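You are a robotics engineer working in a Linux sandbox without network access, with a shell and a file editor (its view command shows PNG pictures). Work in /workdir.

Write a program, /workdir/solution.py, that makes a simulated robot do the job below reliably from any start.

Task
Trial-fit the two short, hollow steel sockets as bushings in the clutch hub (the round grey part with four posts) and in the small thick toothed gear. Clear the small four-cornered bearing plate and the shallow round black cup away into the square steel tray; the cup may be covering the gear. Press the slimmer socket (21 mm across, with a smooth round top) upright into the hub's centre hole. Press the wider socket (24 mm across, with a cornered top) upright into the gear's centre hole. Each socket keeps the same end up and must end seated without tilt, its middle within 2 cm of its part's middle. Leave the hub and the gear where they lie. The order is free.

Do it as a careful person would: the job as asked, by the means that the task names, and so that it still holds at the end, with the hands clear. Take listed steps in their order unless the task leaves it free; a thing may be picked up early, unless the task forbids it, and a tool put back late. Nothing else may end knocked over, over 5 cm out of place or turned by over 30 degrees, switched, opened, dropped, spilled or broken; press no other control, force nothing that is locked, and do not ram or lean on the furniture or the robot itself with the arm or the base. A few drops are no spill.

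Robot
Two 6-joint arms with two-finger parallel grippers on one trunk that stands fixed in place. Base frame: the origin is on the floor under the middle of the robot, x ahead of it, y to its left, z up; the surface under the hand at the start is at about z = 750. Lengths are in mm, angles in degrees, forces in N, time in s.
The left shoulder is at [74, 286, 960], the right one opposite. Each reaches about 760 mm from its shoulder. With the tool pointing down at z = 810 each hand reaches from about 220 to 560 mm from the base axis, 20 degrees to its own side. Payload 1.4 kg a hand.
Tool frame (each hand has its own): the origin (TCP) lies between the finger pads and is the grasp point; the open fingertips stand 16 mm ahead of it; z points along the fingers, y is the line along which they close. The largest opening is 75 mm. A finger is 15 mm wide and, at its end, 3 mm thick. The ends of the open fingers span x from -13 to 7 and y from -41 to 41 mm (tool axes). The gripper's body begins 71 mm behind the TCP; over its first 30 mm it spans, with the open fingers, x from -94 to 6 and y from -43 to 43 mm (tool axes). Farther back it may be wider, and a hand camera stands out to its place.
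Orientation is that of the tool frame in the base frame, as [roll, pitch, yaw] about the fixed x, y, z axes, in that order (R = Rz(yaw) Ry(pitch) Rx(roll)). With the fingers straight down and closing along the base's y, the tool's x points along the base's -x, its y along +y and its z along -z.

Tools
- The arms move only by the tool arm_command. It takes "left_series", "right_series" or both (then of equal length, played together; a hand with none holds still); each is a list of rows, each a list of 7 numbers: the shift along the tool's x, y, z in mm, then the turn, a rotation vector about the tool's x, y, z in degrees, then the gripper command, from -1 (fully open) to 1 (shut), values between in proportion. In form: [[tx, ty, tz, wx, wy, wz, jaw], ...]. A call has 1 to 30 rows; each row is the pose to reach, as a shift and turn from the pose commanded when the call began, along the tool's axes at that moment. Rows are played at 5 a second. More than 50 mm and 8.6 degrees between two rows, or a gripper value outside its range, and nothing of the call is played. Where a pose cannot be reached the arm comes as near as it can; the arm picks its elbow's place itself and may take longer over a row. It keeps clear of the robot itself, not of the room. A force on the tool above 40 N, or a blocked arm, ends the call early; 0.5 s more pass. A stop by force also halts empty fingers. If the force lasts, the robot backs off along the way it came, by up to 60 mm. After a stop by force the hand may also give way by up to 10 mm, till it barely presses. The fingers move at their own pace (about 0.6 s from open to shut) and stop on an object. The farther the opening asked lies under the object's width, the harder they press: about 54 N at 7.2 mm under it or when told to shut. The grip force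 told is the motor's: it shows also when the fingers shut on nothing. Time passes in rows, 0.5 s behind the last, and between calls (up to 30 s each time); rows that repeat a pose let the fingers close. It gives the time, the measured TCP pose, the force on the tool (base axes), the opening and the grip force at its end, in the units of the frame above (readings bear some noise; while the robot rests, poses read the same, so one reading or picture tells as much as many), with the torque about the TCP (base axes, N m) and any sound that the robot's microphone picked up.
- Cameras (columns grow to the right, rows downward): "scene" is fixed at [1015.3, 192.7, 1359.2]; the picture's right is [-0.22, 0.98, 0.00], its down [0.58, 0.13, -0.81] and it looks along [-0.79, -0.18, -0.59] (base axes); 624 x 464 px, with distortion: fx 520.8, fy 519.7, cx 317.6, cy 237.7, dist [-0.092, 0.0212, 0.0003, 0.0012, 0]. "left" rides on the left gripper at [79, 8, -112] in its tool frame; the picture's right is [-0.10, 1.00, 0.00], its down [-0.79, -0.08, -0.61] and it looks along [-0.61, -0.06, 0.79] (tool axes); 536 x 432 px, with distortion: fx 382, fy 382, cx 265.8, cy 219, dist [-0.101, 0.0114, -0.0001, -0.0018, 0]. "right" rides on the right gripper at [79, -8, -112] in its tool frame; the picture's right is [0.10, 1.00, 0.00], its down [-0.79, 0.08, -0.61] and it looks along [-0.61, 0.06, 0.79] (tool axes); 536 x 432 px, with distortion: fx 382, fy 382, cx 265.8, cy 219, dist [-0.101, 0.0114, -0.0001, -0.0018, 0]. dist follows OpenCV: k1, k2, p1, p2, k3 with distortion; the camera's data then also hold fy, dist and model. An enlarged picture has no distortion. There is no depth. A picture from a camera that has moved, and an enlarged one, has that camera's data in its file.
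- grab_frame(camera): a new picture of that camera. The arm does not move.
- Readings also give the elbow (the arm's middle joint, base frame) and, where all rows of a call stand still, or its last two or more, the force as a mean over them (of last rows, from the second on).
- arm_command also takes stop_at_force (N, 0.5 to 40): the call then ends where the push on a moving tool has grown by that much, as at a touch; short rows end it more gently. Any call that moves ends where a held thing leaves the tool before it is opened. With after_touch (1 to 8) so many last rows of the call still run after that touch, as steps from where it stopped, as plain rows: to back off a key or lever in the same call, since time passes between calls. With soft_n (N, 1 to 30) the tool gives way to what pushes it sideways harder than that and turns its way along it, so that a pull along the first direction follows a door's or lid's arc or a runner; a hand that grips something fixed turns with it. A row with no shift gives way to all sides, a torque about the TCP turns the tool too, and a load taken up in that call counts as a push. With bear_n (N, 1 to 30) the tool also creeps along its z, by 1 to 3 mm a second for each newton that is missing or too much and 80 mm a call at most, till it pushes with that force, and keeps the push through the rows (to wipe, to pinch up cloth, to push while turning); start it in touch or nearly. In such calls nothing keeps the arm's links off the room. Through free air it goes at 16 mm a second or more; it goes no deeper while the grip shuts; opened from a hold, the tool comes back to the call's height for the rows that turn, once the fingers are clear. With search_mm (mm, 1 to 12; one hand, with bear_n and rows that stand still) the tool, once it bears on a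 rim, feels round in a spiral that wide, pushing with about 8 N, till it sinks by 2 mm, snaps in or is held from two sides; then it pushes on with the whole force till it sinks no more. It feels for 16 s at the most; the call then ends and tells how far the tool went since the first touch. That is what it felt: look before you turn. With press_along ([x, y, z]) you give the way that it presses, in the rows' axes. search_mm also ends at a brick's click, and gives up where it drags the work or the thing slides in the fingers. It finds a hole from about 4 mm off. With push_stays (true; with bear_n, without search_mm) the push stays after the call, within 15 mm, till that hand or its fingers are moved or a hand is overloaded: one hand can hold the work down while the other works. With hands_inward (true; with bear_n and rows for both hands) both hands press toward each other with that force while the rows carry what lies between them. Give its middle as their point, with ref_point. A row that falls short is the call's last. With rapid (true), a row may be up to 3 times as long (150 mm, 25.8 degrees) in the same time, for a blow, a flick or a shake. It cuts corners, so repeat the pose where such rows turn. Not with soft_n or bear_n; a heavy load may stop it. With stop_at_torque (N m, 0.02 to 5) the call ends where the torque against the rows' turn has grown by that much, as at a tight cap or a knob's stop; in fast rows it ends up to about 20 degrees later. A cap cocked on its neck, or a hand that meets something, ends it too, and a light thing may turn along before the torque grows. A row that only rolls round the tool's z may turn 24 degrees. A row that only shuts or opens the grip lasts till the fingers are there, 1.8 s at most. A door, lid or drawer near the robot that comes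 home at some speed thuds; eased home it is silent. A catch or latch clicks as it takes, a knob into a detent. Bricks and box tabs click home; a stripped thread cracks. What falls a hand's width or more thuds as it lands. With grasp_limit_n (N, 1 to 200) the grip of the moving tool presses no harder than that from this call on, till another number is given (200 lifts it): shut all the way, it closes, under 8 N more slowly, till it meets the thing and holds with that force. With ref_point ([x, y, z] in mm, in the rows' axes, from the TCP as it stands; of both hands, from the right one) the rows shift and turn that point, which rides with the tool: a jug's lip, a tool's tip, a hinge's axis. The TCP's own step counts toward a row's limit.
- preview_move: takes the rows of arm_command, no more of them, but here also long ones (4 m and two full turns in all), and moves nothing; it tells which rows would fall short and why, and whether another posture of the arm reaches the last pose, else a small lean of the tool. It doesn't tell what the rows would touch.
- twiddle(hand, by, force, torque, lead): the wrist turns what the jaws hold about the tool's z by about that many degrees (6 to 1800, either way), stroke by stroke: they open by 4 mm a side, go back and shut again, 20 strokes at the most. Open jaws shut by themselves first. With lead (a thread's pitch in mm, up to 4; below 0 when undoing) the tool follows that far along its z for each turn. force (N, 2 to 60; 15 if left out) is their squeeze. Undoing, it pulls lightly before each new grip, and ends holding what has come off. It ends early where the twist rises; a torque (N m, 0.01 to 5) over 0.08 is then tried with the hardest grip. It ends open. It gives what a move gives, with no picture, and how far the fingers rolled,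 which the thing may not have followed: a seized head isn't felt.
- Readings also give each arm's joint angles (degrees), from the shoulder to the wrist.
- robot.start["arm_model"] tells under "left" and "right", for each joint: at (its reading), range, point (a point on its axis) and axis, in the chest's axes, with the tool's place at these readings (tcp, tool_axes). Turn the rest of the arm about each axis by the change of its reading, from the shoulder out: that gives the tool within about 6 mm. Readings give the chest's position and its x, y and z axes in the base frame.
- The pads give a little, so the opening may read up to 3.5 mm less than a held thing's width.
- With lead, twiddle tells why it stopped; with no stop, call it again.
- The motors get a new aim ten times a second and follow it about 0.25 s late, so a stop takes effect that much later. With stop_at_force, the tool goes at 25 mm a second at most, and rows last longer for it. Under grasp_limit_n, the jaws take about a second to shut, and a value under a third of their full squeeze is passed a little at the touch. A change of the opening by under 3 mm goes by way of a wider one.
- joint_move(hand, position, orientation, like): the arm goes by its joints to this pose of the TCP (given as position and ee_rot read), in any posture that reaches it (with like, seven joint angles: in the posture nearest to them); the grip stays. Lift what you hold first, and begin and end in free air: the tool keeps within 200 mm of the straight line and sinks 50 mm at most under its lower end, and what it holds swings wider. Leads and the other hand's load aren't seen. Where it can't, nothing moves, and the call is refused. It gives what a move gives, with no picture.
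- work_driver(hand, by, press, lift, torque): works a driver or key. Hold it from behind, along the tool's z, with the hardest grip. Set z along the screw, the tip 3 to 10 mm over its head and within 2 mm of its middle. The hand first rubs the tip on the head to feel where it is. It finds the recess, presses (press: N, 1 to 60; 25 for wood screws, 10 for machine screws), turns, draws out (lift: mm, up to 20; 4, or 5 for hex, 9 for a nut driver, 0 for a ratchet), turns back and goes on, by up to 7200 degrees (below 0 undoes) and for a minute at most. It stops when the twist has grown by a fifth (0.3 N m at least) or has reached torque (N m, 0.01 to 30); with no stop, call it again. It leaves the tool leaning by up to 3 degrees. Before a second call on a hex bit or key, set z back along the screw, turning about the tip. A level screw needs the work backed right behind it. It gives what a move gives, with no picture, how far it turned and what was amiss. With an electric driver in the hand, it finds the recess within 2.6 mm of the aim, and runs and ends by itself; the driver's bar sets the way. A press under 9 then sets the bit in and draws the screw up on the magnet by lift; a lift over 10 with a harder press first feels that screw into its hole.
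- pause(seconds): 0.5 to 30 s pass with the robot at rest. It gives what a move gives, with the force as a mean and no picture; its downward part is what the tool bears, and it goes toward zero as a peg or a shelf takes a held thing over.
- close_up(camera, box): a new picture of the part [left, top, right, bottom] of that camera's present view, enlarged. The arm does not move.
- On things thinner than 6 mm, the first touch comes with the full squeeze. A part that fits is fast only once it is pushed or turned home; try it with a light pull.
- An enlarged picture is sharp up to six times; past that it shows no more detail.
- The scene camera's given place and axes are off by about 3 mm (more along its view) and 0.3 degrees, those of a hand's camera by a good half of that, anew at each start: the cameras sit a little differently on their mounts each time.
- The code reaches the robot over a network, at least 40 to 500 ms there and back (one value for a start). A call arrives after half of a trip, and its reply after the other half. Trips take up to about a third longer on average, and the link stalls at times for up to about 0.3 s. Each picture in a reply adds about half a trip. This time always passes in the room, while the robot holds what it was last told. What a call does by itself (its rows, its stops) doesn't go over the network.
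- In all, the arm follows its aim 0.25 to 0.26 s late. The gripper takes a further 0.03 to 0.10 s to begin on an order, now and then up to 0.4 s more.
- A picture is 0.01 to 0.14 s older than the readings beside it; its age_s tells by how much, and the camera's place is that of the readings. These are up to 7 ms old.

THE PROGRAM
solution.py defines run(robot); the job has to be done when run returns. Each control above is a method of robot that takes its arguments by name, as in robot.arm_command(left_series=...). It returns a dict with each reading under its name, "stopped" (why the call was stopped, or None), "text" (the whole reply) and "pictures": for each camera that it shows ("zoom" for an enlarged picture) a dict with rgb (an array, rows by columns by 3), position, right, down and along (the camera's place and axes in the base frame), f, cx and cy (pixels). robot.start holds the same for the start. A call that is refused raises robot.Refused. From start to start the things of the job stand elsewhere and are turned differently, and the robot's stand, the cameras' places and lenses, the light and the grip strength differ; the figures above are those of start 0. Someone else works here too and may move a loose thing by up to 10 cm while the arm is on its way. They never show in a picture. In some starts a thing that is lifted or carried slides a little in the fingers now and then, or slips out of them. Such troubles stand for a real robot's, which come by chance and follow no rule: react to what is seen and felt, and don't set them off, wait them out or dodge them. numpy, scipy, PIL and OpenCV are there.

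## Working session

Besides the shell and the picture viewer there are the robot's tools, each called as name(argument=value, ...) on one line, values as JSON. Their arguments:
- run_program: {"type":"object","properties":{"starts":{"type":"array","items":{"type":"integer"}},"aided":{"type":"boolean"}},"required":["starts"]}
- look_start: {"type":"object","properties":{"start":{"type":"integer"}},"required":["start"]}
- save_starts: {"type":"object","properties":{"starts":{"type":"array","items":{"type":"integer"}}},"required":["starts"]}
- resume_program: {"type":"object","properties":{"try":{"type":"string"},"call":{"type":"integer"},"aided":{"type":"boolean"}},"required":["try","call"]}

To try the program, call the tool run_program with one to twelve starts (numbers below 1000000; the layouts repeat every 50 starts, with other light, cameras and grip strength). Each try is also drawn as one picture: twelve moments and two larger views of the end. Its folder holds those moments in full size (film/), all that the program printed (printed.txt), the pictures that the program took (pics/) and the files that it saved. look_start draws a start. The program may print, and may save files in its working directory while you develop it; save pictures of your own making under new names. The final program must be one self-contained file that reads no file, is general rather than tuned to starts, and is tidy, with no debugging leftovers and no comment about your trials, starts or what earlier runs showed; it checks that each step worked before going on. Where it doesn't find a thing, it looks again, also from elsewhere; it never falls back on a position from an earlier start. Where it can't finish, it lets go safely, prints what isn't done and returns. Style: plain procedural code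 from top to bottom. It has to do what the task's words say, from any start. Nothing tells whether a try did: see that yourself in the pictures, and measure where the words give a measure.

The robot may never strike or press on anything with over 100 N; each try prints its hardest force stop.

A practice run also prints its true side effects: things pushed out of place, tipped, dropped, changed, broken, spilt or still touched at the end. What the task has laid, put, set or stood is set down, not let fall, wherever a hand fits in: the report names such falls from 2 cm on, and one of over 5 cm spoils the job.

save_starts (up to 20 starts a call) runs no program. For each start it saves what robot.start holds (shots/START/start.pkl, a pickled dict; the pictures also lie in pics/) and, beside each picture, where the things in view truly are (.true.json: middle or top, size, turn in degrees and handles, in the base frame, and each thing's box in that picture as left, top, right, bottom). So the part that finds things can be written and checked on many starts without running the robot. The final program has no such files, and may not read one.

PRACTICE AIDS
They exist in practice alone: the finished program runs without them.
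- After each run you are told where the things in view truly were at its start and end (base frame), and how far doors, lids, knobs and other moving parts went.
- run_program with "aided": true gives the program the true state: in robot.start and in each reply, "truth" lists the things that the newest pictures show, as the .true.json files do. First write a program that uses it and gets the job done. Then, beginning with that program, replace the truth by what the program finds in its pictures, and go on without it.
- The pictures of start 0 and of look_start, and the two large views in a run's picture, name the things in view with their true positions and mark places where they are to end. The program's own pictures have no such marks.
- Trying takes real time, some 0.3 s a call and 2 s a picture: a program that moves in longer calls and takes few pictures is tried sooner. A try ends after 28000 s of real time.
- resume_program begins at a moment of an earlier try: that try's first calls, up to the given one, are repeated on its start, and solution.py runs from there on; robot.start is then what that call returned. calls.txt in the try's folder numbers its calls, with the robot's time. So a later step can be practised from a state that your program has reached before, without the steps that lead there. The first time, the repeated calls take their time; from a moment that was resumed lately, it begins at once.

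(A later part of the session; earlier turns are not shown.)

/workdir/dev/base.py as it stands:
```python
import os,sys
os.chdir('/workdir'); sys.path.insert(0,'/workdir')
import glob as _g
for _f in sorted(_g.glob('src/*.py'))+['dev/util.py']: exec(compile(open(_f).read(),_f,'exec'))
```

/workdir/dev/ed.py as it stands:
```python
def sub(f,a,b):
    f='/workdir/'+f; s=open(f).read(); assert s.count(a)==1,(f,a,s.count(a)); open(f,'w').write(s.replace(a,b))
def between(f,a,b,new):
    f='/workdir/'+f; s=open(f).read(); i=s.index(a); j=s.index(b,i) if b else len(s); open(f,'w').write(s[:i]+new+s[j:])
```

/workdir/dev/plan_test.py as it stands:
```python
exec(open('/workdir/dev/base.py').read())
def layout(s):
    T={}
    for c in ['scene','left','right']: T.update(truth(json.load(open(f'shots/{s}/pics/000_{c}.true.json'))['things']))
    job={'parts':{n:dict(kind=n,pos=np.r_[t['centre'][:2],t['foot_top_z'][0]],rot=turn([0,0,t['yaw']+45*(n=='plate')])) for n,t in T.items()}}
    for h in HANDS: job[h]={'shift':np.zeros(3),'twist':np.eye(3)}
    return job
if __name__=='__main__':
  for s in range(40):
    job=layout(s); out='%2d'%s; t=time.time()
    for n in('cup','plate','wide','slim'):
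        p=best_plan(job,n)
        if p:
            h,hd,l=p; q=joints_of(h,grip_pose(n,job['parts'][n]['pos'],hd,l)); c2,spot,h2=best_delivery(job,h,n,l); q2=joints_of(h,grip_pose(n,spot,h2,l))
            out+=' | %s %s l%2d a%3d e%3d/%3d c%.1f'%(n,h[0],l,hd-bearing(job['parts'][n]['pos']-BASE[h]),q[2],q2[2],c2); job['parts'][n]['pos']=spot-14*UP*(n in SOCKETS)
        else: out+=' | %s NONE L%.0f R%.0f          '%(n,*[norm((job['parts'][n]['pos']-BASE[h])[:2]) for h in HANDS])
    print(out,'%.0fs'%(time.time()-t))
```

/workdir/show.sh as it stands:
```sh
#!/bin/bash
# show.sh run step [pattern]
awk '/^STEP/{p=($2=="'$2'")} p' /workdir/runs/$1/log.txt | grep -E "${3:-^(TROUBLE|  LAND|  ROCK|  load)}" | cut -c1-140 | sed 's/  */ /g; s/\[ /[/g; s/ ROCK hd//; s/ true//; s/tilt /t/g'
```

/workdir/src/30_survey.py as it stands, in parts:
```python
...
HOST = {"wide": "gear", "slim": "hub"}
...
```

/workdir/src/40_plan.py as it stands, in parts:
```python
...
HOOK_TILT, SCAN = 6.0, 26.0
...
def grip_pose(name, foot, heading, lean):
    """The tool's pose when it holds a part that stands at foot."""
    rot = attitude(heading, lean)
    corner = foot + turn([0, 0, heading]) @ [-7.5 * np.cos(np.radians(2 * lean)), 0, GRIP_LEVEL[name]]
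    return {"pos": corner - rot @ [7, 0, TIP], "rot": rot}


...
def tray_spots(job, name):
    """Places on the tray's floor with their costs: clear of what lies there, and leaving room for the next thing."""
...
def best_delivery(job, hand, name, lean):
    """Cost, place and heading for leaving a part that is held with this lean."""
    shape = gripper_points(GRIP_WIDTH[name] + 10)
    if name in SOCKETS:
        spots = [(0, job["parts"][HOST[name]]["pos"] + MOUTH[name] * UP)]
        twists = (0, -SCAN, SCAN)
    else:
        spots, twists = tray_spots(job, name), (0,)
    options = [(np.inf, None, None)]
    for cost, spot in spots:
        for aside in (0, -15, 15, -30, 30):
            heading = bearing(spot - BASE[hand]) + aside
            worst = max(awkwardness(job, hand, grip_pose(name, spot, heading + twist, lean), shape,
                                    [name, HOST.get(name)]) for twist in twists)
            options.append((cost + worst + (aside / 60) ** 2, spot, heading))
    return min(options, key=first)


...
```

```bash
cd /workdir && ls runs/026_start0 runs/026_start0/film; for r in runs/026_*; do b=$(basename $r); echo == $b; ./show.sh $b slim | cut -c1-170 | head -30; done | head -120
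```

```text
runs/026_start0:
calls.pkl
calls.txt
film
film.png
log.txt
pics
printed.txt
solution.py
views.pkl

runs/026_start0/film:
00_0s.png
01_27s.png
02_57s.png
03_73s.png
04_103s.png
05_142s.png
06_177s.png
07_226s.png
08_273s.png
09_324s.png
10_409s.png
11_493s.png
== 026_start0
 load [0.1 -0. 3.6] [-0.2 1.1 -0.3] 0.86
 LAND [-2.8 -0.7 2.9]
 -69 t6 [1.9 -0. -19. ] [-1. -0.8 1.6] t5.6 Fz 17.0 [0 0 16] H176 yaw -20 t6
 -65 t6 [1.9 0.5 -19. ] [-0.7 0.3 2.6] t5.9 Fz 17.6 [1 -1 16] H176 yaw -16 t7
 -61 t6 [1.9 -0.1 -19. ] [-0.5 0.4 2.7] t6.2 Fz 18.6 [1 -1 16] H176 yaw -12 t7
 -57 t6 [1.9 -0.3 -19. ] [-0.3 0.5 2.4] t6.0 Fz 18.3 [1 -1 16] H176 yaw -8 t7
 -53 t6 [1.9 -0.3 -19. ] [-0.1 0.2 1.4] t6.1 Fz 18.3 [1 -1 15] H176 yaw -3 t8
 -53 t3 [1.9 0. -19. ] [0.4 -0. 1.5] t2.9 Fz 18.2 [1 -1 15] H176 yaw -3 t6
 -53 t0 [3. 0. -30.] [4.6 -0. -1. ] t0.8 Fz 25.1 [2 -2 14] H176 yaw -4 t13
 -53 t0 [3. 0. -30.] [5.8 0.1 -2.3] t0.3 Fz 27.3 [2 -2 13] H176 yaw -2 t16
 -53 t0 [3. 0. -30.] [6.4 0.1 -2.9] t0.4 Fz 28.2 [2 -3 12] H176 yaw -2 t18
 -53 t0 [3. 0. -30.] [6.9 0.1 -3.4] t0.4 Fz 27.6 [2 -3 12] H175 yaw -1 t19
 -53 t0 [3. 0. -30.] [7.5 -0.1 -3.8] t0.4 Fz 26.7 [3 -3 12] H175 yaw -1 t20
 -53 t0 [3. 0. -30.] [7.6 0.2 -3.8] t0.8 Fz 27.3 [3 -3 12] H175 yaw -1 t20
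 -53 t0 [3. 0. -30.] [8. 0.2 -4.1] t0.3 Fz 28.4 [3 -3 12] H175 yaw -1 t21
 load [7.3 0. -7.7] [-0.4 12.1 -0.6] 0.63
== 026_start1
 load [0.9 -0.1 1.5] [-0. 1. -0.3] 0.86
 LAND [-1.4 1.6 1.7]
 -51 t6 [1.9 -0. -19. ] [0.1 1.8 1.5] t5.6 Fz 17.6 [2 0 16] H-90 yaw 10 t6
 -47 t6 [1.9 -1. -19. ] [0.5 1.5 1.7] t6.1 Fz 19.6 [2 0 16] H-90 yaw 13 t7
 -43 t6 [1.9 -0.9 -19. ] [0.3 1.1 1.7] t6.3 Fz 17.0 [2 0 16] H-90 yaw 17 t7
 -39 t6 [1.9 -0.6 -19. ] [0.3 1. 1.7] t5.8 Fz 19.6 [2 0 16] H-90 yaw 21 t7
 -35 t6 [1.9 -0.6 -19. ] [0.2 0.8 1.7] t5.9 Fz 18.1 [2 0 16] H-90 yaw -20 t7
 -31 t6 [1.9 -0.5 -19. ] [0.4 0.9 1.7] t6.0 Fz 18.7 [2 0 16] H-90 yaw -15 t7
 -27 t6 [1.9 -0.5 -19. ] [0.8 1.1 1.6] t6.1 Fz 19.9 [2 0 16] H-90 yaw -12 t7
 -23 t6 [1.9 -0.6 -19. ] [1.1 1. 1.7] t6.1 Fz 19.2 [3 0 16] H-90 yaw -8 t7
 -19 t6 [1.9 -0.6 -19. ] [0.9 0.5 1.6] t6.0 Fz 19.0 [2 0 16] H-90 yaw -4 t7
 -15 t6 [1.9 -0.3 -19. ] [-0.1 -0.2 -5. ] t6.6 Fz 16.6 [1 -1 10] H-89 yaw 0 t6
 -15 t3 [1.9 0. -19. ] [0.1 -0.3 -6.9] t3.1 Fz 19.0 [1 0 8] H-89 yaw 0 t2
 -15 t0 [3. 0. -30.] [0.8 -0.2 -13.6] t0.3 Fz 21.6 [1 0 2] H-89 yaw 0 t0
 -15 t0 [3. 0. -30.] [1.2 -0.3 -14.1] t0.3 Fz 24.7 [0 0 2] H-89 yaw 0 t0
 -15 t0 [3. 0. -30.] [1.7 -0.4 -14.6] t0.5 Fz 24.0 [0 0 2] H-89 yaw 0 t0
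 -15 t0 [3. 0. -30.] [2. -0.3 -15.2] t0.2 Fz 24.9 [0 0 2] H-89 yaw 0 t0
 -15 t0 [3. 0. -30.] [2.5 -0.2 -15.7] t0.3 Fz 24.5 [0 0 2] H-89 yaw 0 t0
 -15 t0 [3. 0. -30.] [3. -0.2 -16. ] t0.2 Fz 23.9 [0 0 2] H-89 yaw 0 t0
 -15 t0 [3. 0. -30.] [3.5 -0.2 -16.2] t0.2 Fz 25.0 [0 0 2] H-90 yaw 0 t0
 -15 t0 [3. 0. -30.] [4.2 -0.1 -16.5] t0.1 Fz 24.5 [0 0 2] H-90 yaw 0 t0
 -15 t0 [3. 0. -30.] [4.1 -0.1 -17. ] t0.3 Fz 24.3 [0 0 2] H-90 yaw 0 t0
 -15 t0 [3. 0. -30.] [4.3 0. -17.4] t0.2 Fz 25.3 [0 0 2] H-90 yaw 0 t0
 -15 t0 [3. 0. -30.] [4.2 -0. -17.7] t0.3 Fz 24.1 [0 1 2] H-90 yaw 0 t0
 -15 t0 [3. 0. -30.] [4.3 -0. -17.8] t0.3 Fz 24.1 [0 0 2] H-90 yaw 0 t0
 -15 t0 [3. 0. -30.] [4.8 -0.2 -17.8] t0.2 Fz 24.3 [0 0 2] H-90 yaw 0 t0
 load [-0.9 -0.1 -2.2] [-0.8 -0.6 -1.3] 0.66
== 026_start12
 load [-1.1 0.4 1.2] [-1. 0.7 -1.8] 0.85
 LAND [-0.9 0.1 1.7]
 18 t6 [1.9 -0. -19. ] [-0.7 0.4 -0.2] t6.1 Fz 16.8 [1 1 16] H100 yaw -22 t6
 22 t6 [1.9 -0.2 -19. ] [-0.5 0.5 -0.2] t6.2 Fz 17.8 [1 1 16] H100 yaw -18 t6
 26 t6 [1.9 -0.3 -19. ] [-0.3 0.6 -0.3] t6.2 Fz 18.2 [1 1 16] H100 yaw -14 t6
 30 t6 [1.9 -0.4 -19. ] [-0. 0.6 -0.4] t6.1 Fz 19.5 [1 1 16] H100 yaw -10 t6
 34 t6 [1.9 -0.4 -19. ] [0.3 0.7 -0.4] t6.2 Fz 18.8 [1 1 16] H100 yaw -7 t7
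 38 t6 [1.9 -0.4 -19. ] [0.7 -0.3 -3.2] t5.9 Fz 14.5 [2 1 14] H98 yaw 1 t8
 38 t3 [1.9 0. -19. ] [1.1 -0.3 -4.9] t2.9 Fz 15.2 [1 1 12] H98 yaw 0 t5
 38 t0 [3. 0. -30.] [1.4 -0.1 -15.1] t0.7 Fz 23.0 [0 0 2] H98 yaw 0 t0
 38 t0 [3. 0. -30.] [1.7 0. -15.5] t0.4 Fz 26.7 [0 0 2] H98 yaw 0 t0
 38 t0 [3. 0. -30.] [2.7 -0. -15.8] t0.3 Fz 27.9 [0 0 2] H98 yaw 0 t0
 38 t0 [3. 0. -30.] [3.3 0.2 -16.1] t0.1 Fz 28.8 [0 0 2] H98 yaw 0 t0
 38 t0 [3. 0. -30.] [3.7 0.1 -16.9] t0.1 Fz 29.1 [0 0 2] H98 yaw 0 t0
 38 t0 [3. 0. -30.] [4. 0.1 -17.4] t0.4 Fz 28.2 [0 0 2] H98 yaw 0 t0
 38 t0 [3. 0. -30.] [4.3 0.1 -18.3] t0.3 Fz 27.7 [0 0 2] H98 yaw 0 t0
 38 t0 [3. 0. -30.] [4.6 0.2 -18.9] t0.2 Fz 27.3 [0 0 2] H98 yaw 0 t0
 38 t0 [3. 0. -30.] [4.9 0.1 -19.5] t0.1 Fz 27.8 [0 0 2] H98 yaw 0 t0
 38 t0 [3. 0. -30.] [5.2 0.1 -19.7] t0.1 Fz 27.2 [0 0 2] H98 yaw 0 t0
 38 t0 [3. 0. -30.] [5.3 0.2 -19.7] t0.1 Fz 29.3 [0 0 2] H98 yaw 0 t0
 load [2.6 0.1 -6.5] [-0.4 -2.2 -2. ] 0.64
== 026_start14
 load [0.4 -0. 0.4] [-0.2 4.7 -0.1] 0.8
 LAND [-3.5 1.7 -0.1]
 5 t6 [1.9 -0. -19. ] [-2.2 1.5 -0.5] t5.8 Fz 16.5 [-1 1 16] H-90 yaw 4 t6
 9 t6 [1.9 -0.8 -19. ] [-0.6 0.9 -0.5] t5.9 Fz 17.1 [0 1 16] H-90 yaw 9 t6
 13 t6 [1.9 -0.5 -19. ] [-0.5 0.4 -0.6] t6.1 Fz 17.6 [1 0 16] H-90 yaw 13 t6
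 17 t6 [1.9 -0.2 -19. ] [-0.5 0.5 -0.6] t6.1 Fz 17.6 [1 0 16] H-90 yaw 17 t6
 21 t6 [1.9 -0.3 -19. ] [-0.5 0.5 -0.6] t5.9 Fz 19.4 [0 1 16] H-90 yaw 21 t6
 25 t6 [1.9 -0.3 -19. ] [-0.4 0.7 -0.6] t6.5 Fz 20.2 [1 1 16] H-90 yaw -20 t7
 29 t6 [1.9 -0.4 -19. ] [-0.4 0.6 -0.6] t5.9 Fz 16.3 [1 1 16] H-90 yaw -17 t6
 33 t6 [1.9 -0.3 -19. ] [-0.2 0.5 -0.5] t6.0 Fz 18.8 [1 1 16] H-90 yaw -13 t6
 37 t6 [1.9 -0.3 -19. ] [0. 0.4 -0.6] t6.0 Fz 19.1 [1 1 16] H-90 yaw -9 t6
 41 t6 [1.9 -0.2 -19. ] [0.8 0.1 -2. ] t6.1 Fz 17.7 [1 1 14] H-90 yaw -3 t9
 41 t3 [1.9 0. -19. ] [2.6 0.1 -2.6] t2.7 Fz 18.8 [1 1 14] H-90 yaw -3 t10
 41 t0 [3. 0. -30.] [6. 0.2 -4.6] t0.8 Fz 25.4 [2 2 13] H-90 yaw -2 t14
 41 t0 [3. 0. -30.] [6.8 0.2 -5.7] t0.4 Fz 25.6 [3 2 13] H-90 yaw -2 t18
 41 t0 [3. 0. -30.] [7.6 0.3 -6.4] t0.3 Fz 26.1 [3 3 12] H-91 yaw -1 t19
 41 t0 [3. 0. -30.] [8. 0.1 -6.9] t0.2 Fz 26.4 [3 3 12] H-91 yaw -1 t21
 41 t0 [3. 0. -30.] [8.4 0.4 -7.1] t0.6 Fz 25.8 [3 3 12] H-91 yaw -2 t21
 41 t0 [3. 0. -30.] [8.7 0.4 -7.4] t0.2 Fz 27.6 [3 3 12] H-91 yaw -1 t21
 41 t0 [3. 0. -30.] [9. 0.4 -7.4] t0.1 Fz 25.0 [3 3 12] H-92 yaw -1 t22
 41 t0 [3. 0. -30.] [9.2 0.4 -7.6] t0.1 Fz 26.2 [3 3 12] H-92 yaw -1 t22
 load [6.3 0.1 -7.5] [-0.4 22.6 -0.4] 0.78
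== 026_start23
 load [-0.4 -0.1 0.4] [-0.4 -0.1 -0.3] 0.84
 LAND [-2.1 0.2 0.1]
 -55 t6 [1.9 -0. -19. ] [-0.8 0.3 -0.1] t5.7 Fz 15.8 [1 0 16] H-90 yaw 4 t6
 -51 t6 [1.9 -0.2 -19. ] [-0.3 0.1 -0.2] t6.0 Fz 18.6 [1 -1 16] H-90 yaw 8 t6
 -47 t6 [1.9 -0.1 -19. ] [-0.4 -0.1 -0.2] t5.9 Fz 18.0 [1 -1 16] H-90 yaw 13 t6
 -43 t6 [1.9 0. -19. ] [-0.5 0.1 -0.3] t5.8 Fz 18.7 [1 -1 16] H-90 yaw 16 t6
 -39 t6 [1.9 -0. -19. ] [-0.5 0.2 -0.2] t6.0 Fz 17.3 [1 -1 16] H-90 yaw 20 t6
 -35 t6 [1.9 -0.1 -19. ] [-0.4 0.4 -0.2] t5.7 Fz 17.9 [1 0 16] H-90 yaw -21 t6
 -31 t6 [1.9 -0.2 -19. ] [-0. 0.8 -0.2] t5.8 Fz 17.2 [2 0 16] H-90 yaw -17 t6
 -27 t6 [1.9 -0.4 -19. ] [0.4 1.1 -0.3] t5.5 Fz 18.1 [2 0 16] H-90 yaw -13 t5
 -23 t6 [1.9 -0.6 -19. ] [0.8 1.1 -0.2] t5.7 Fz 19.4 [2 0 16] H-90 yaw -9 t6
 -19 t6 [1.9 -0.6 -19. ] [0.6 0.6 -0.3] t5.8 Fz 18.5 [2 0 16] H-90 yaw -5 t6
 -15 t6 [1.9 -0.3 -19. ] [0.2 -0. -5.2] t5.9 Fz 15.8 [1 -1 11] H-90 yaw 0 t6
 -15 t3 [1.9 0. -19. ] [0.5 -0.2 -6.8] t3.0 Fz 16.8 [1 -1 10] H-89 yaw 0 t3
TROUBLE the left arm was stopped: stopped in row 18 (left hand): the arm was blocked; the commanded pose is now the measured one
== 026_start4
 load [-0.3 0.2 0.3] [-0. 0.2 0.5] 0.83
 LAND [-1.7 0.1 -0.7]
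 4 t6 [1.9 -0. -19. ] [-0.4 0.1 -1.1] t5.7 Fz 17.0 [1 0 15] H-90 yaw -13 t6
 8 t6 [1.9 -0.1 -19. ] [-0.2 0.1 -1.2] t6.2 Fz 17.6 [1 0 15] H-90 yaw -8 t6
 12 t6 [1.9 -0.1 -19. ] [0.4 -0.3 -1.7] t6.2 Fz 17.9 [1 0 15] H-90 yaw -3 t8
 16 t6 [1.9 0.2 -19. ] [0.9 -0.3 -3.7] t5.9 Fz 17.3 [2 0 13] H-90 yaw 0 t7
 16 t3 [1.9 0. -19. ] [1.4 -0.4 -5.3] t3.0 Fz 17.3 [1 0 11] H-90 yaw 1 t4
 16 t0 [3. 0. -30.] [1.1 -0.3 -13.3] t0.2 Fz 17.0 [0 0 3] H-90 yaw 1 t1
 16 t0 [3. 0. -30.] [1.8 -0.5 -14.9] t0.3 Fz 18.5 [0 0 2] H-89 yaw 0 t0
 16 t0 [3. 0. -30.] [2.4 -0.7 -15.4] t0.4 Fz 19.1 [0 0 2] H-90 yaw 1 t0
 16 t0 [3. 0. -30.] [3.2 -0.9 -15.8] t0.1 Fz 19.0 [0 0 2] H-90 yaw 1 t0
 16 t0 [3. 0. -30.] [4.1 -1.1 -16.1] t0.3 Fz 17.9 [0 0 2] H-90 yaw 0 t0
 16 t0 [3. 0. -30.] [4.8 -1. -16.4] t0.2 Fz 17.8 [0 0 2] H-90 yaw 1 t0
```

```bash
cd /workdir && awk '/pressing a socket in/{p=1} /--- the job/{p=0} p' runs/026_start0/solution.py; grep -n "def best_delivery" -A22 runs/026_start0/solution.py
```

```text
# ---------------------------------------------------------------- pressing a socket in

ENTRY_FORCE = {"wide": 15.0, "slim": 19.0}
SEAT_FORCE = {"wide": 20.0, "slim": 30.0}
TWIST_STEP = 4.0


def mouth_of(job, name):
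    return job["parts"][HOST[name]]["pos"] + MOUTH[name] * UP


def foot_of(job, hand):
    return placed(true_pose(job, hand), job[hand]["held"]["pos"])


def tilted_pose(job, hand, foot, heading, lean, tilt):
    """The tool's pose with the held socket at foot, tilted so that its far edge is low."""
    rot = turn(turn([0, 0, heading]) @ [0, tilt, 0]) @ holding_pose(job, hand, foot, heading, lean)["rot"]
    return {"pos": foot - rot @ job[hand]["held"]["pos"], "rot": rot}


def rock(job, hand, heading, lean, tilt, force, swings):
    """Bear on the socket where it is, twisting it to and fro. Gives its foot's place from the hole's mouth."""
    foot, frame = foot_of(job, hand), turn([0, 0, heading])
    poses = [tilted_pose(job, hand, foot, heading + twist, lean, tilt) for twist in [0] + [3, 4, 0, -3, -4, 0] * swings]
    straight(job, hand, poses[0], push=frame @ force, then=poses[1:])
    look(job, hand, (8,))
    off = (foot_of(job, hand) - mouth_of(job, job[hand]["held"]["kind"])) @ frame
    log('  ROCK hd %.0f t%.0f' % (heading, tilt), np.array(force), off, 'tilt %.1f' % np.degrees(np.arccos(compose(true_pose(job, hand), job[hand]['held'])['rot'][2, 2])), 'Fz', job['reading'][hand + '_ft_force'][2], rel(job[hand]['held']['kind']))
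    return off


def land(job, hand, name, heading, lean):
    """Set the tilted socket down just short of its hole, so that its low edge dips into it."""
    pose = tilted_pose(job, hand, mouth_of(job, name) + turn([0, 0, heading]) @ [-3, 0, 0], heading, lean, HOOK_TILT)
    settle(job, hand, shifted(pose, 4 * UP), 1.3)
    straight(job, hand, shifted(pose, -2 * UP), 2, push=NO_FORCE)
    look(job, hand, (8,))
    log('  LAND', (foot_of(job, hand) - mouth_of(job, name)) @ turn([0, 0, heading]))


def twist_in(job, hand, name, headings, lean):
    """Press the low edge against the hole's wall and turn on through the headings till the socket sinks."""
    force, heights, off = ENTRY_FORCE[name], [], np.zeros(3)
    for heading in headings:
        off = rock(job, hand, heading, lean, HOOK_TILT, force * np.array([0.1, np.clip(-0.03 * off[1], -0.06, 0.06), -1]), 1)
        heights.append(off[2])
        if off[2] < -3 or off[2] < max(heights[-3:]) - 1.2:
            return heading, True
        if norm(off[:2]) > 6:
            break
    return heading, False


def push_home(job, hand, name, heading, lean):
    """Stand the socket upright and press it down till it sinks no more. Gives its depth."""
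    depths = [-rock(job, hand, heading, lean, HOOK_TILT / 2, ENTRY_FORCE[name] * np.array([0.1, 0, -1]), 1)[2]]
    while len(depths) < 3 or len(depths) < 20 and depths[-1] > depths[-3] + 0.3:
        depths.append(-rock(job, hand, heading, lean, 0, SEAT_FORCE[name] * np.array([0.1, 0, -1]), 2)[2])
    return depths[-1]


def press_in(job, name):
    plan = approach(job, name)
    if not plan:
        raise RuntimeError(f"no hand reaches both the {name} socket and the {HOST[name]}")
    hand, _, lean = plan
    pick_up(job, name, *plan)
    _, spot, middle = best_delivery(job, hand, name, lean)
    if spot is None:
        raise RuntimeError(f"the {HOST[name]} is out of reach")
    view = carry(job, hand, holding_pose(job, hand, spot, middle, lean))
    heading, way = middle - SCAN, 1
    for _ in range(6):
        sight_load(job, hand, view)
        sighted(job, hand, view, HOST[name])
        land(job, hand, name, heading, lean)
        heading, sunk = twist_in(job, hand, name, np.arange(heading, middle + way * (SCAN + 1), way * TWIST_STEP), lean)
        if sunk and push_home(job, hand, name, heading, lean) > 4:
            sight_load(job, hand, look(job, hand, (8,)))
            return release(job, hand, 7)
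        if way * (heading - middle) > SCAN - TWIST_STEP:
            way = -way
        straight(job, hand, true_pose(job, hand), push=NO_FORCE)
        view = settle(job, hand, shifted(true_pose(job, hand), 10 * UP), 3)
    raise RuntimeError(f"the {name} socket did not go in")


830:def best_delivery(job, hand, name, lean):
831-    """Cost, place and heading for leaving a part that is held with this lean."""
832-    shape = gripper_points(GRIP_WIDTH[name] + 10)
833-    if name in SOCKETS:
834-        spots = [(0, job["parts"][HOST[name]]["pos"] + MOUTH[name] * UP)]
835-        swings = [(0, 0), (-SCAN, -HOOK_TILT), (SCAN, -HOOK_TILT)]
836-    else:
837-        spots, swings = tray_spots(job, name), [(0, 0)]
838-    options = [(np.inf, None, None)]
839-    for cost, spot in spots:
840-        for aside in (0, -15, 15, -30, 30):
841-            heading = bearing(spot - BASE[hand]) + aside
842-            worst = max(awkwardness(job, hand, grip_pose(name, spot, heading + twist, lean + tilt), shape,
843-                                    [name, HOST.get(name)]) for twist, tilt in swings)
844-            options.append((cost + worst + (aside / 60) ** 2, spot, heading))
845-    return min(options, key=first)
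846-
847-
848-def best_plan(job, name, hands=HANDS):
849-    """The hand, lean and heading that suit both picking a part up and leaving it, or None."""
850-    part, shape = job["parts"][name], gripper_points(OPENING[name])
851-    plans = [(np.inf, None)]
852-    for hand in hands:
```

```bash
cd /workdir && for b in 026_start5 026_start8; do echo == $b; ./show.sh $b slim | cut -c1-120 | head -32; done; for b in 026_start0 026_start4 026_start12; do echo == $b; ./show.sh $b wide | cut -c1-120 | head -12; done
```

```text
== 026_start5
 load [-0.4 0.3 5. ] [-0. 0.2 -0.1] 0.88
 LAND [-2.2 1.2 3.6]
 -23 t6 [1.9 -0. -19. ] [-1.4 1.5 3.5] t5.5 Fz 18.5 [1 2 16] H43 yaw -7 t5
 -19 t6 [1.9 -0.9 -19. ] [-0.4 1.1 3.5] t5.8 Fz 18.6 [2 1 16] H43 yaw -3 t6
 -15 t6 [1.9 -0.6 -19. ] [0.2 0.5 3.5] t6.0 Fz 18.6 [2 1 16] H43 yaw 1 t6
 -11 t6 [1.9 -0.3 -19. ] [0.1 0.2 3.5] t5.9 Fz 17.8 [2 1 16] H43 yaw 5 t6
 -7 t6 [1.9 -0.1 -19. ] [-0.2 0. 3.4] t6.0 Fz 18.1 [1 1 16] H43 yaw 9 t6
 -3 t6 [1.9 -0. -19. ] [-0.2 0.1 3.5] t6.3 Fz 18.8 [1 1 16] H43 yaw 13 t6
 1 t6 [1.9 -0.1 -19. ] [-0.2 0.3 3.4] t5.8 Fz 16.4 [1 1 16] H43 yaw 17 t6
 5 t6 [1.9 -0.2 -19. ] [-0.1 0.5 3.4] t6.1 Fz 20.0 [1 1 16] H43 yaw 21 t6
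 9 t6 [1.9 -0.3 -19. ] [-0.1 0.5 3.3] t5.8 Fz 16.8 [1 1 16] H43 yaw -20 t6
 13 t6 [1.9 -0.3 -19. ] [0.2 0.7 3.3] t6.2 Fz 19.4 [2 1 16] H43 yaw -16 t6
 17 t6 [1.9 -0.4 -19. ] [0.9 1.3 3.4] t5.9 Fz 16.9 [2 2 16] H43 yaw -12 t6
 21 t6 [1.9 -0.7 -19. ] [1. 0.9 3.4] t6.2 Fz 18.4 [2 2 16] H43 yaw -8 t6
 25 t6 [1.9 -0.5 -19. ] [0.8 0.5 3.3] t6.1 Fz 19.4 [2 2 16] H43 yaw -4 t6
 29 t6 [1.9 -0.3 -19. ] [0.6 0. -0.7] t6.3 Fz 15.8 [1 0 12] H44 yaw 0 t6
 29 t3 [1.9 0. -19. ] [0.9 0.2 -2.4] t3.0 Fz 15.1 [1 0 11] H44 yaw 0 t3
 29 t0 [3. 0. -30.] [1.3 -0. -12. ] t0.4 Fz 21.3 [0 0 2] H44 yaw 0 t0
 29 t0 [3. 0. -30.] [1.5 0.1 -13.5] t0.3 Fz 27.3 [0 0 2] H44 yaw 0 t0
 29 t0 [3. 0. -30.] [2.1 0.1 -14.3] t0.2 Fz 28.4 [0 0 2] H44 yaw 0 t0
 29 t0 [3. 0. -30.] [2.5 0.1 -14.6] t0.0 Fz 28.4 [0 0 2] H44 yaw 0 t0
 29 t0 [3. 0. -30.] [3.3 0.1 -15. ] t0.2 Fz 28.3 [0 0 2] H44 yaw 0 t0
 29 t0 [3. 0. -30.] [3.9 0.1 -15.4] t0.3 Fz 29.5 [0 0 2] H44 yaw 0 t0
 29 t0 [3. 0. -30.] [4.4 0.1 -16.3] t0.1 Fz 29.0 [0 0 2] H44 yaw 0 t0
 29 t0 [3. 0. -30.] [4.7 0.1 -17.2] t0.0 Fz 28.0 [0 0 2] H44 yaw 0 t0
 29 t0 [3. 0. -30.] [5.1 0.2 -18.1] t0.0 Fz 26.6 [0 0 2] H44 yaw 0 t0
 29 t0 [3. 0. -30.] [5.4 0. -18.6] t0.1 Fz 27.1 [0 0 2] H44 yaw 0 t0
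 29 t0 [3. 0. -30.] [5.4 0. -18.7] t0.2 Fz 27.5 [0 0 2] H43 yaw 0 t0
 29 t0 [3. 0. -30.] [5.5 -0.2 -18.8] t0.3 Fz 28.1 [0 0 2] H43 yaw 0 t0
 load [-4.1 1.5 -0.7] [-2. -8.5 1. ] 0.8
== 026_start8
 load [-0.7 0. 0.6] [-0.6 -0.1 -0.5] 0.86
 LAND [-1.3 -0.8 5.1]
 -37 t6 [1.9 -0. -19. ] [-7.1 -2.5 -0.4] t7.3 Fz 14.7 [-6 2 16] H2 yaw -10 t7
 load [-0.7 -0. 0.9] [-0.5 -0.3 -0.5] 0.88
 LAND [-3.7 -0.2 -0.9]
 -37 t6 [1.9 -0. -19. ] [-2. -0.1 -1.1] t5.5 Fz 15.5 [-1 0 15] H2 yaw -10 t6
 -33 t6 [1.9 0.1 -19. ] [-0.2 0.2 -1.3] t5.4 Fz 17.3 [1 -1 15] H2 yaw -6 t6
 -29 t6 [1.9 -0.1 -19. ] [0.2 0.2 -3.8] t5.9 Fz 16.6 [1 -1 13] H1 yaw 0 t6
 -29 t3 [1.9 0. -19. ] [0.3 0.1 -6. ] t3.0 Fz 16.9 [1 0 11] H1 yaw 0 t3
TROUBLE the left arm was stopped: stopped in row 18 (left hand): the arm was blocked; the commanded pose is now the meas
== 026_start0
 load [0. 0.3 1. ] [-0.6 -1.6 0.8] 0.83
 LAND [-2. -0.1 4.2]
 -4 t6 [1.5 -0. -15. ] [-1.1 -0.2 4.1] t5.8 Fz 14.4 [0 0 21] H-90 yaw -4 t4
 0 t6 [1.5 0.1 -15. ] [-0.4 -0.3 4.2] t5.7 Fz 16.4 [1 0 21] H-90 yaw 0 t4
 4 t6 [1.5 0.1 -15. ] [0.3 -0.1 -6.1] t5.6 Fz 8.3 [1 0 11] H-92 yaw 6 t4
 4 t3 [1.5 0. -15. ] [0.4 -0.8 -9.9] t2.8 Fz 10.4 [0 -1 8] H-91 yaw 5 t1
 4 t0 [2. 0. -20.] [1.3 -0.7 -10.2] t0.5 Fz 16.3 [0 -1 8] H-91 yaw 5 t1
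 4 t0 [2. 0. -20.] [1.3 -0.7 -10.2] t0.3 Fz 19.2 [0 -1 8] H-91 yaw 5 t0
 4 t0 [2. 0. -20.] [1.2 -0.8 -10.1] t0.3 Fz 19.6 [0 -1 8] H-91 yaw 5 t0
 load [-5.1 0.1 10.2] [0.7 -4.6 0.2] 0.76
== 026_start4
 load [0.8 0.4 1.6] [-0.6 -0.2 0.1] 0.85
 LAND [-2.8 -0.3 2.6]
 -6 t6 [1.5 -0. -15. ] [-0.9 -0.3 2.3] t5.8 Fz 12.2 [0 0 21] H-90 yaw -22 t6
 -2 t6 [1.5 0.1 -15. ] [0.6 -0.1 2.1] t6.1 Fz 13.2 [1 0 21] H-90 yaw -18 t6
 2 t6 [1.5 0. -15. ] [1.1 -0.1 -3.4] t6.2 Fz 13.2 [1 0 15] H-92 yaw -13 t6
 2 t3 [1.5 0. -15. ] [1.7 0.1 -7.1] t2.9 Fz 11.2 [1 0 12] H-94 yaw -10 t3
 2 t0 [2. 0. -20.] [1.8 0.2 -11.1] t0.2 Fz 17.7 [0 0 8] H-94 yaw -10 t0
 2 t0 [2. 0. -20.] [1.8 0.3 -11.1] t0.2 Fz 18.7 [0 0 8] H-94 yaw -10 t0
 2 t0 [2. 0. -20.] [1.8 0.2 -11.1] t0.1 Fz 18.9 [0 0 8] H-94 yaw -10 t0
 load [0.1 0.5 2.4] [-0.8 5.6 0.2] 0.71
== 026_start12
 load [-0.6 -0.2 -0.9] [0.1 -0.8 0.3] 0.89
 LAND [-3.7 -1.5 -0. ]
 6 t6 [1.5 -0. -15. ] [-2.7 -1.6 -0.3] t5.6 Fz 15.4 [-1 -2 22] H-90 yaw -9 t5
 10 t6 [1.5 0.7 -15. ] [-2.2 -1.4 -0.3] t5.9 Fz 15.4 [0 -2 22] H-90 yaw -5 t6
 14 t6 [1.5 0.6 -15. ] [-1.8 -1.3 -0.3] t6.1 Fz 16.1 [0 -1 22] H-90 yaw -1 t6
 18 t6 [1.5 0.6 -15. ] [-1.5 -1.3 -0.4] t5.7 Fz 16.8 [1 -1 22] H-90 yaw 3 t6
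 22 t6 [1.5 0.6 -15. ] [-1.1 -1.2 -0.4] t5.9 Fz 15.3 [1 -1 22] H-90 yaw 7 t6
 26 t6 [1.5 0.6 -15. ] [-0.8 -1.3 -0.4] t5.9 Fz 14.5 [1 -1 22] H-90 yaw 11 t6
 30 t6 [1.5 0.6 -15. ] [-0.4 -0.8 -1.5] t5.9 Fz 15.2 [1 0 21] H-89 yaw 14 t6
 34 t6 [1.5 0.4 -15. ] [0.4 0.2 -6.6] t5.9 Fz 13.2 [1 1 16] H-89 yaw 18 t6
 34 t3 [1.5 0. -15. ] [0.7 0.4 -12.5] t2.8 Fz 10.6 [0 1 10] H-90 yaw 19 t3
 34 t0 [2. 0. -20.] [0.9 -0. -14.8] t0.2 Fz 16.7 [0 1 8] H-90 yaw 19 t0
```

View /workdir/start0/pics/000_scene.png

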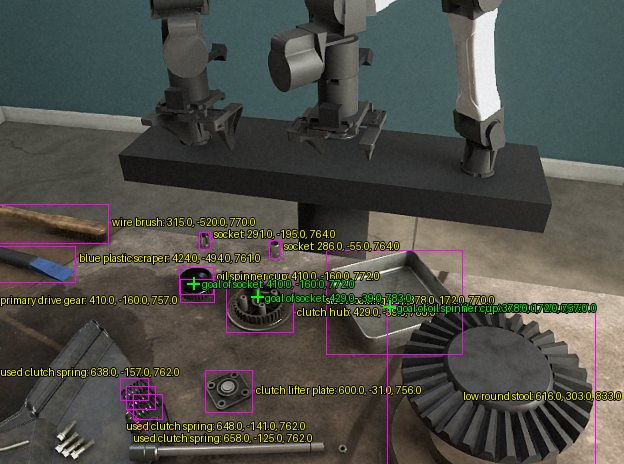

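```bash
cd /workdir && for r in runs/027_*; do b=$(basename $r); echo == $b $(grep "  plan" $r/log.txt | tail -1 | sed 's/np.float64//g' | cut -c1-80); ./show.sh $b slim | grep -E " t0 \[|TROUBLE" | cut -c1-100 | head -8; done
```

```text
== 027_start0 plan slim ((0.04233342362090493), ('left', (-40.4), 12))
TROUBLE the hub is not where it was
== 027_start10 plan slim ((0.13273666107124227), ('right', (55.1), 21))
 46 t0 [0.1 0.1 -15.7] t0.1 Fz 16.0 [0 0 2] H-90 yaw 0 t0
 46 t0 [0.3 -0. -16.5] t0.1 Fz 20.2 [0 0 2] H-90 yaw 0 t0
 46 t0 [0.8 -0.1 -17.1] t0.2 Fz 19.7 [0 0 2] H-90 yaw 0 t0
== 027_start13 plan slim (inf, None)
TROUBLE the left arm was stopped: stopped in row 20 (left hand): the arm was blocked; the commanded 
TROUBLE no hand reaches both the slim socket and the hub
== 027_start14 plan slim ((0.0717397817867407), ('right', (38.5), 21))
 53 t0 [1.7 0.8 -0.1] t0.9 Fz 21.4 [0 2 16] H-90 yaw 8 t2
 53 t0 [2.5 1.2 -0.1] t0.3 Fz 21.6 [1 3 16] H-90 yaw 8 t1
 46 t0 [0.1 -0.2 -15. ] t0.1 Fz 17.6 [0 0 2] H-90 yaw 0 t0
 46 t0 [0.6 -0.2 -15.7] t0.2 Fz 20.5 [0 0 2] H-90 yaw 0 t0
== 027_start21 plan slim ((0.43028161495863954), ('right', (57.7), 30))
 45 t0 [-2.1 1.3 -13. ] t0.7 Fz 13.8 [0 0 3] H-91 yaw 1 t0
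 45 t0 [-2.7 0.9 -13.8] t0.5 Fz 18.3 [0 0 2] H-90 yaw 0 t0
 45 t0 [-2.7 0.4 -13.9] t0.3 Fz 15.7 [0 0 2] H-90 yaw 0 t0
== 027_start27 plan slim ((0.6907281970736213), ('right', (36.0), 33))
 53 t0 [0.5 0.6 -0. ] t1.6 Fz 17.1 [0 0 16] H-90 yaw -8 t2
 53 t0 [0.7 0.3 -0.4] t0.6 Fz 17.5 [0 1 16] H-90 yaw -8 t1
 23 t0 [-5. -6.5 -12.7] t0.7 Fz 9.7 [0 0 3] H-82 yaw 0 t0
 23 t0 [-5.5 -6.2 -14.3] t0.1 Fz 13.2 [0 0 2] H-83 yaw 0 t0
 23 t0 [-6. -6.3 -14.4] t0.3 Fz 12.8 [0 0 2] H-83 yaw 0 t0
== 027_start28 plan slim ((0.33965282650481365), ('left', (-50.7), 30))
TROUBLE the slim is not where it was
 -37 t0 [-0.8 2.2 -13.6] t0.2 Fz 13.7 [0 0 3] H-83 yaw 0 t0
 -37 t0 [0. 2.6 -14.7] t0.3 Fz 16.6 [0 0 2] H-82 yaw 0 t0
 -37 t0 [0.9 3.1 -14.9] t0.3 Fz 15.5 [0 0 2] H-83 yaw 0 t0
== 027_start3 plan slim ((0.11914856677905047), ('right', (50.0), 21))
TROUBLE the slim is not where it was
 55 t0 [0.7 1.9 -17. ] t0.3 Fz 18.1 [0 0 2] H-66 yaw 0 t0
 55 t0 [0.8 1.8 -17.9] t0.3 Fz 21.2 [0 0 2] H-66 yaw 0 t0
 55 t0 [0.7 1.9 -17.9] t0.4 Fz 22.5 [0 0 2] H-66 yaw 0 t0
== 027_start31 plan slim ((0.03345470549695285), ('left', (-28.9), 12))
 -48 t0 [2.4 -2. -7.3] t0.3 Fz 21.2 [1 -1 10] H178 yaw 0 t7
 -48 t0 [2.2 -1.9 -9.6] t0.2 Fz 21.8 [1 -1 9] H178 yaw 0 t6
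 -48 t0 [1.3 -2. -12.1] t0.4 Fz 22.6 [1 0 7] H178 yaw 0 t3
 -48 t0 [0.8 -1.9 -17.1] t0.2 Fz 21.8 [0 0 2] H178 yaw 0 t1
 -48 t0 [1. -2.2 -18.2] t0.4 Fz 21.9 [0 0 2] H178 yaw 0 t0
 -48 t0 [1.4 -1.9 -18.9] t0.1 Fz 23.5 [0 0 2] H177 yaw 0 t0
== 027_start8 plan slim ((0.5406010087668888), ('left', (-7.2), 33))
TROUBLE the slim is not where it was
 -35 t0 [-3.1 -2.2 -14. ] t0.7 Fz 12.6 [0 0 3] H-6 yaw 0 t0
 -35 t0 [-3.3 -1.7 -14.9] t0.2 Fz 14.9 [0 0 2] H-6 yaw 0 t0
 -35 t0 [-3.1 -1.2 -15.3] t0.2 Fz 15.2 [0 0 2] H-6 yaw 0 t0
```

```bash
cd /workdir && python - <<'E'
exec(open('dev/ed.py').read())
sub('src/40_plan.py',"        twists = (0, -SCAN, SCAN)\n","        swings = [(0, 0), (-SCAN, -HOOK_TILT), (SCAN, -HOOK_TILT)]\n")
sub('src/40_plan.py',"spots, twists = tray_spots(job, name), (0,)","spots, swings = tray_spots(job, name), [(0, 0)]")
sub('src/40_plan.py',"grip_pose(name, spot, heading + twist, lean), shape,\n                                    [name, HOST.get(name)]) for twist in twists)","grip_pose(name, spot, heading + twist, lean + tilt), shape,\n                                    [name, HOST.get(name)]) for twist, tilt in swings)")
E
timeout 550 python dev/plan_test.py | sed 's/ a *-\?[0-9]* / /g; s/  */ /g'
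```

```text
 0 | cup r l18 e101/ 40 c0.4 | plate r l33 e 40/ 45 c0.4 | wide r l 9 e123/ 88 c0.0 | slim l l18 e 87/ 57 c0.0 1s
 1 | cup l l21 e 47/104 c0.4 | plate l l39 e 35/129 c0.9 | wide r l12 e 99/ 61 c0.0 | slim l l30 e 99/ 61 c0.0 1s
 2 | cup l l 9 e 55/121 c0.3 | plate l l24 e 73/121 c0.3 | wide l l18 e 43/ 71 c0.0 | slim l l 6 e125/ 86 c0.0 1s
 3 | cup l l36 e 43/111 c0.4 | plate l l48 e 26/129 c0.9 | wide r l15 e100/ 57 c0.0 | slim r l27 e 87/ 57 c0.0 1s
 4 | cup r l27 e 99/ 39 c0.7 | plate r l45 e 41/ 47 c0.7 | wide r l12 e120/ 77 c0.0 | slim r l36 e 89/ 60 c0.0 1s
 5 | cup r l 0 e128/ 51 c0.4 | plate r l18 e 89/ 51 c0.3 | wide r l 0 e121/127 c0.1 | slim r l12 e107/ 98 c0.0 1s
 6 | cup r l21 e 91/ 46 c0.3 | plate l l36 e 34/109 c0.2 | wide r l12 e102/ 77 c0.0 | slim r l21 e 91/ 59 c0.0 1s
 7 | cup l l21 e 47/ 97 c0.3 | plate l l30 e 42/ 85 c0.2 | wide r l15 e 49/ 66 c0.0 | slim l l27 e129/ 55 c0.1 1s
 8 | cup l l36 e 43/ 98 c0.4 | plate NONE L699 R715 | wide r l15 e 87/ 57 c0.0 | slim l l39 e 89/ 58 c0.1 1s
 9 | cup l l21 e 47/ 97 c0.3 | plate l l39 e 35/ 97 c0.6 | wide r l12 e 76/ 61 c0.0 | slim l l21 e123/ 59 c0.0 1s
10 | cup r l24 e108/ 41 c0.4 | plate r l36 e 47/ 39 c0.6 | wide r l12 e 98/ 92 c0.0 | slim r l24 e120/ 56 c0.0 1s
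11 | cup l l21 e 47/100 c0.4 | plate l l39 e 35/126 c0.7 | wide r l12 e 53/ 61 c0.0 | slim l l12 e 46/ 76 c0.0 1s
12 | cup l l18 e 55/122 c0.5 | plate r l30 e 43/ 37 c0.6 | wide r l 3 e123/ 87 c0.0 | slim r l12 e 88/ 60 c0.0 1s
13 | cup l l36 e 43/112 c0.3 | plate r l45 e 38/ 51 c0.4 | wide r l12 e 96/ 77 c0.0 | slim r l30 e 39/ 67 c0.0 1s
14 | cup r l15 e 97/ 44 c0.4 | plate r l33 e 40/ 44 c0.2 | wide r l12 e108/ 92 c0.0 | slim r l24 e102/ 56 c0.0 1s
15 | cup r l24 e108/ 45 c0.5 | plate r l36 e 47/ 40 c0.6 | wide r l12 e108/ 92 c0.0 | slim r l24 e 92/ 56 c0.0 1s
16 | cup l l21 e 46/112 c0.3 | plate r l39 e 40/ 47 c0.4 | wide r l12 e116/ 86 c0.0 | slim l l12 e 85/ 83 c0.0 1s
17 | cup l l21 e 46/111 c0.3 | plate l l33 e 36/138 c1.2 | wide r l12 e 97/ 86 c0.0 | slim l l24 e110/ 58 c0.0 1s
18 | cup l l21 e 47/110 c0.3 | plate l l39 e 35/137 c1.5 | wide r l12 e 89/ 61 c0.0 | slim l l21 e 80/ 56 c0.0 1s
19 | cup l l21 e 47/ 95 c0.3 | plate l l21 e 43/114 c0.2 | wide r l12 e 72/ 61 c0.0 | slim l l30 e106/ 61 c0.0 1s
20 | cup l l36 e 43/114 c0.4 | plate r l42 e 33/ 44 c0.6 | wide r l12 e 52/ 77 c0.0 | slim r l21 e107/ 60 c0.0 1s
21 | cup r l30 e103/ 42 c0.6 | plate r l45 e 41/ 38 c0.8 | wide r l12 e104/ 77 c0.0 | slim r l36 e103/ 60 c0.0 1s
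22 | cup l l12 e 44/ 99 c0.3 | plate l l30 e 42/100 c0.2 | wide r l 6 e125/ 67 c0.0 | slim l l 9 e123/ 65 c0.0 1s
23 | cup l l27 e 42/104 c0.4 | plate l l45 e 35/127 c1.2 | wide r l12 e117/ 70 c0.0 | slim l l33 e 96/ 57 c0.1 1s
24 | cup r l27 e112/ 44 c0.3 | plate r l42 e 58/ 38 c0.6 | wide r l12 e107/ 92 c0.0 | slim r l24 e101/ 56 c0.0 1s
25 | cup l l36 e 43/111 c0.4 | plate NONE L699 R715 | wide r l15 e 64/ 57 c0.0 | slim l l21 e106/ 60 c0.0 1s
26 | cup l l18 e 55/116 c0.4 | plate l l24 e 40/130 c0.7 | wide r l12 e111/ 98 c0.0 | slim l l15 e 71/ 59 c0.0 1s
27 | cup r l24 e 95/ 47 c0.3 | plate r l45 e 41/ 54 c0.6 | wide r l15 e113/ 82 c0.0 | slim l l39 e 88/ 56 c0.2 1s
28 | cup l l27 e 42/109 c0.4 | plate l l45 e 35/130 c1.3 | wide r l12 e 88/ 70 c0.0 | slim l l33 e105/ 57 c0.1 1s
29 | cup l l36 e 43/115 c0.4 | plate r l45 e 41/ 51 c1.2 | wide r l12 e104/ 77 c0.0 | slim r l36 e110/ 60 c0.0 1s
30 | cup l l27 e 42/110 c0.3 | plate l l45 e 35/134 c1.4 | wide r l12 e 87/ 70 c0.0 | slim l l33 e 70/ 57 c0.1 1s
31 | cup l l21 e 46/115 c0.3 | plate r l39 e 35/ 65 c0.5 | wide r l 3 e124/ 72 c0.0 | slim l l15 e107/ 63 c0.0 1s
32 | cup l l21 e 46/100 c0.3 | plate l l33 e 36/127 c0.4 | wide r l12 e 57/ 86 c0.0 | slim l l24 e129/ 58 c0.0 1s
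33 | cup l l12 e 44/113 c0.3 | plate l l30 e 42/115 c0.2 | wide r l12 e 77/ 77 c0.0 | slim l l15 e 87/ 63 c0.0 1s
34 | cup l l36 e 43/113 c0.4 | plate r l45 e 38/ 42 c0.5 | wide r l12 e 97/ 77 c0.0 | slim r l15 e 90/ 60 c0.0 1s
35 | cup l l21 e 47/101 c0.3 | plate l l39 e 35/134 c1.0 | wide r l12 e 78/ 61 c0.0 | slim l l12 e105/ 67 c0.0 1s
36 | cup r l27 e 99/ 43 c0.6 | plate r l45 e 41/ 46 c0.9 | wide r l12 e 92/ 77 c0.0 | slim r l15 e 97/ 62 c0.0 1s
37 | cup l l27 e 38/114 c0.3 | plate r l33 e 40/ 43 c0.4 | wide r l 9 e124/ 88 c0.0 | slim l l15 e 98/ 55 c0.0 1s
38 | cup l l36 e 43/103 c0.4 | plate r l42 e 33/ 67 c0.8 | wide r l12 e 93/ 77 c0.0 | slim r l36 e105/ 60 c0.0 1s
39 | cup l l36 e 43/101 c0.3 | plate NONE L699 R715 | wide r l15 e 67/ 57 c0.0 | slim l l18 e 49/ 56 c0.0 1s
```

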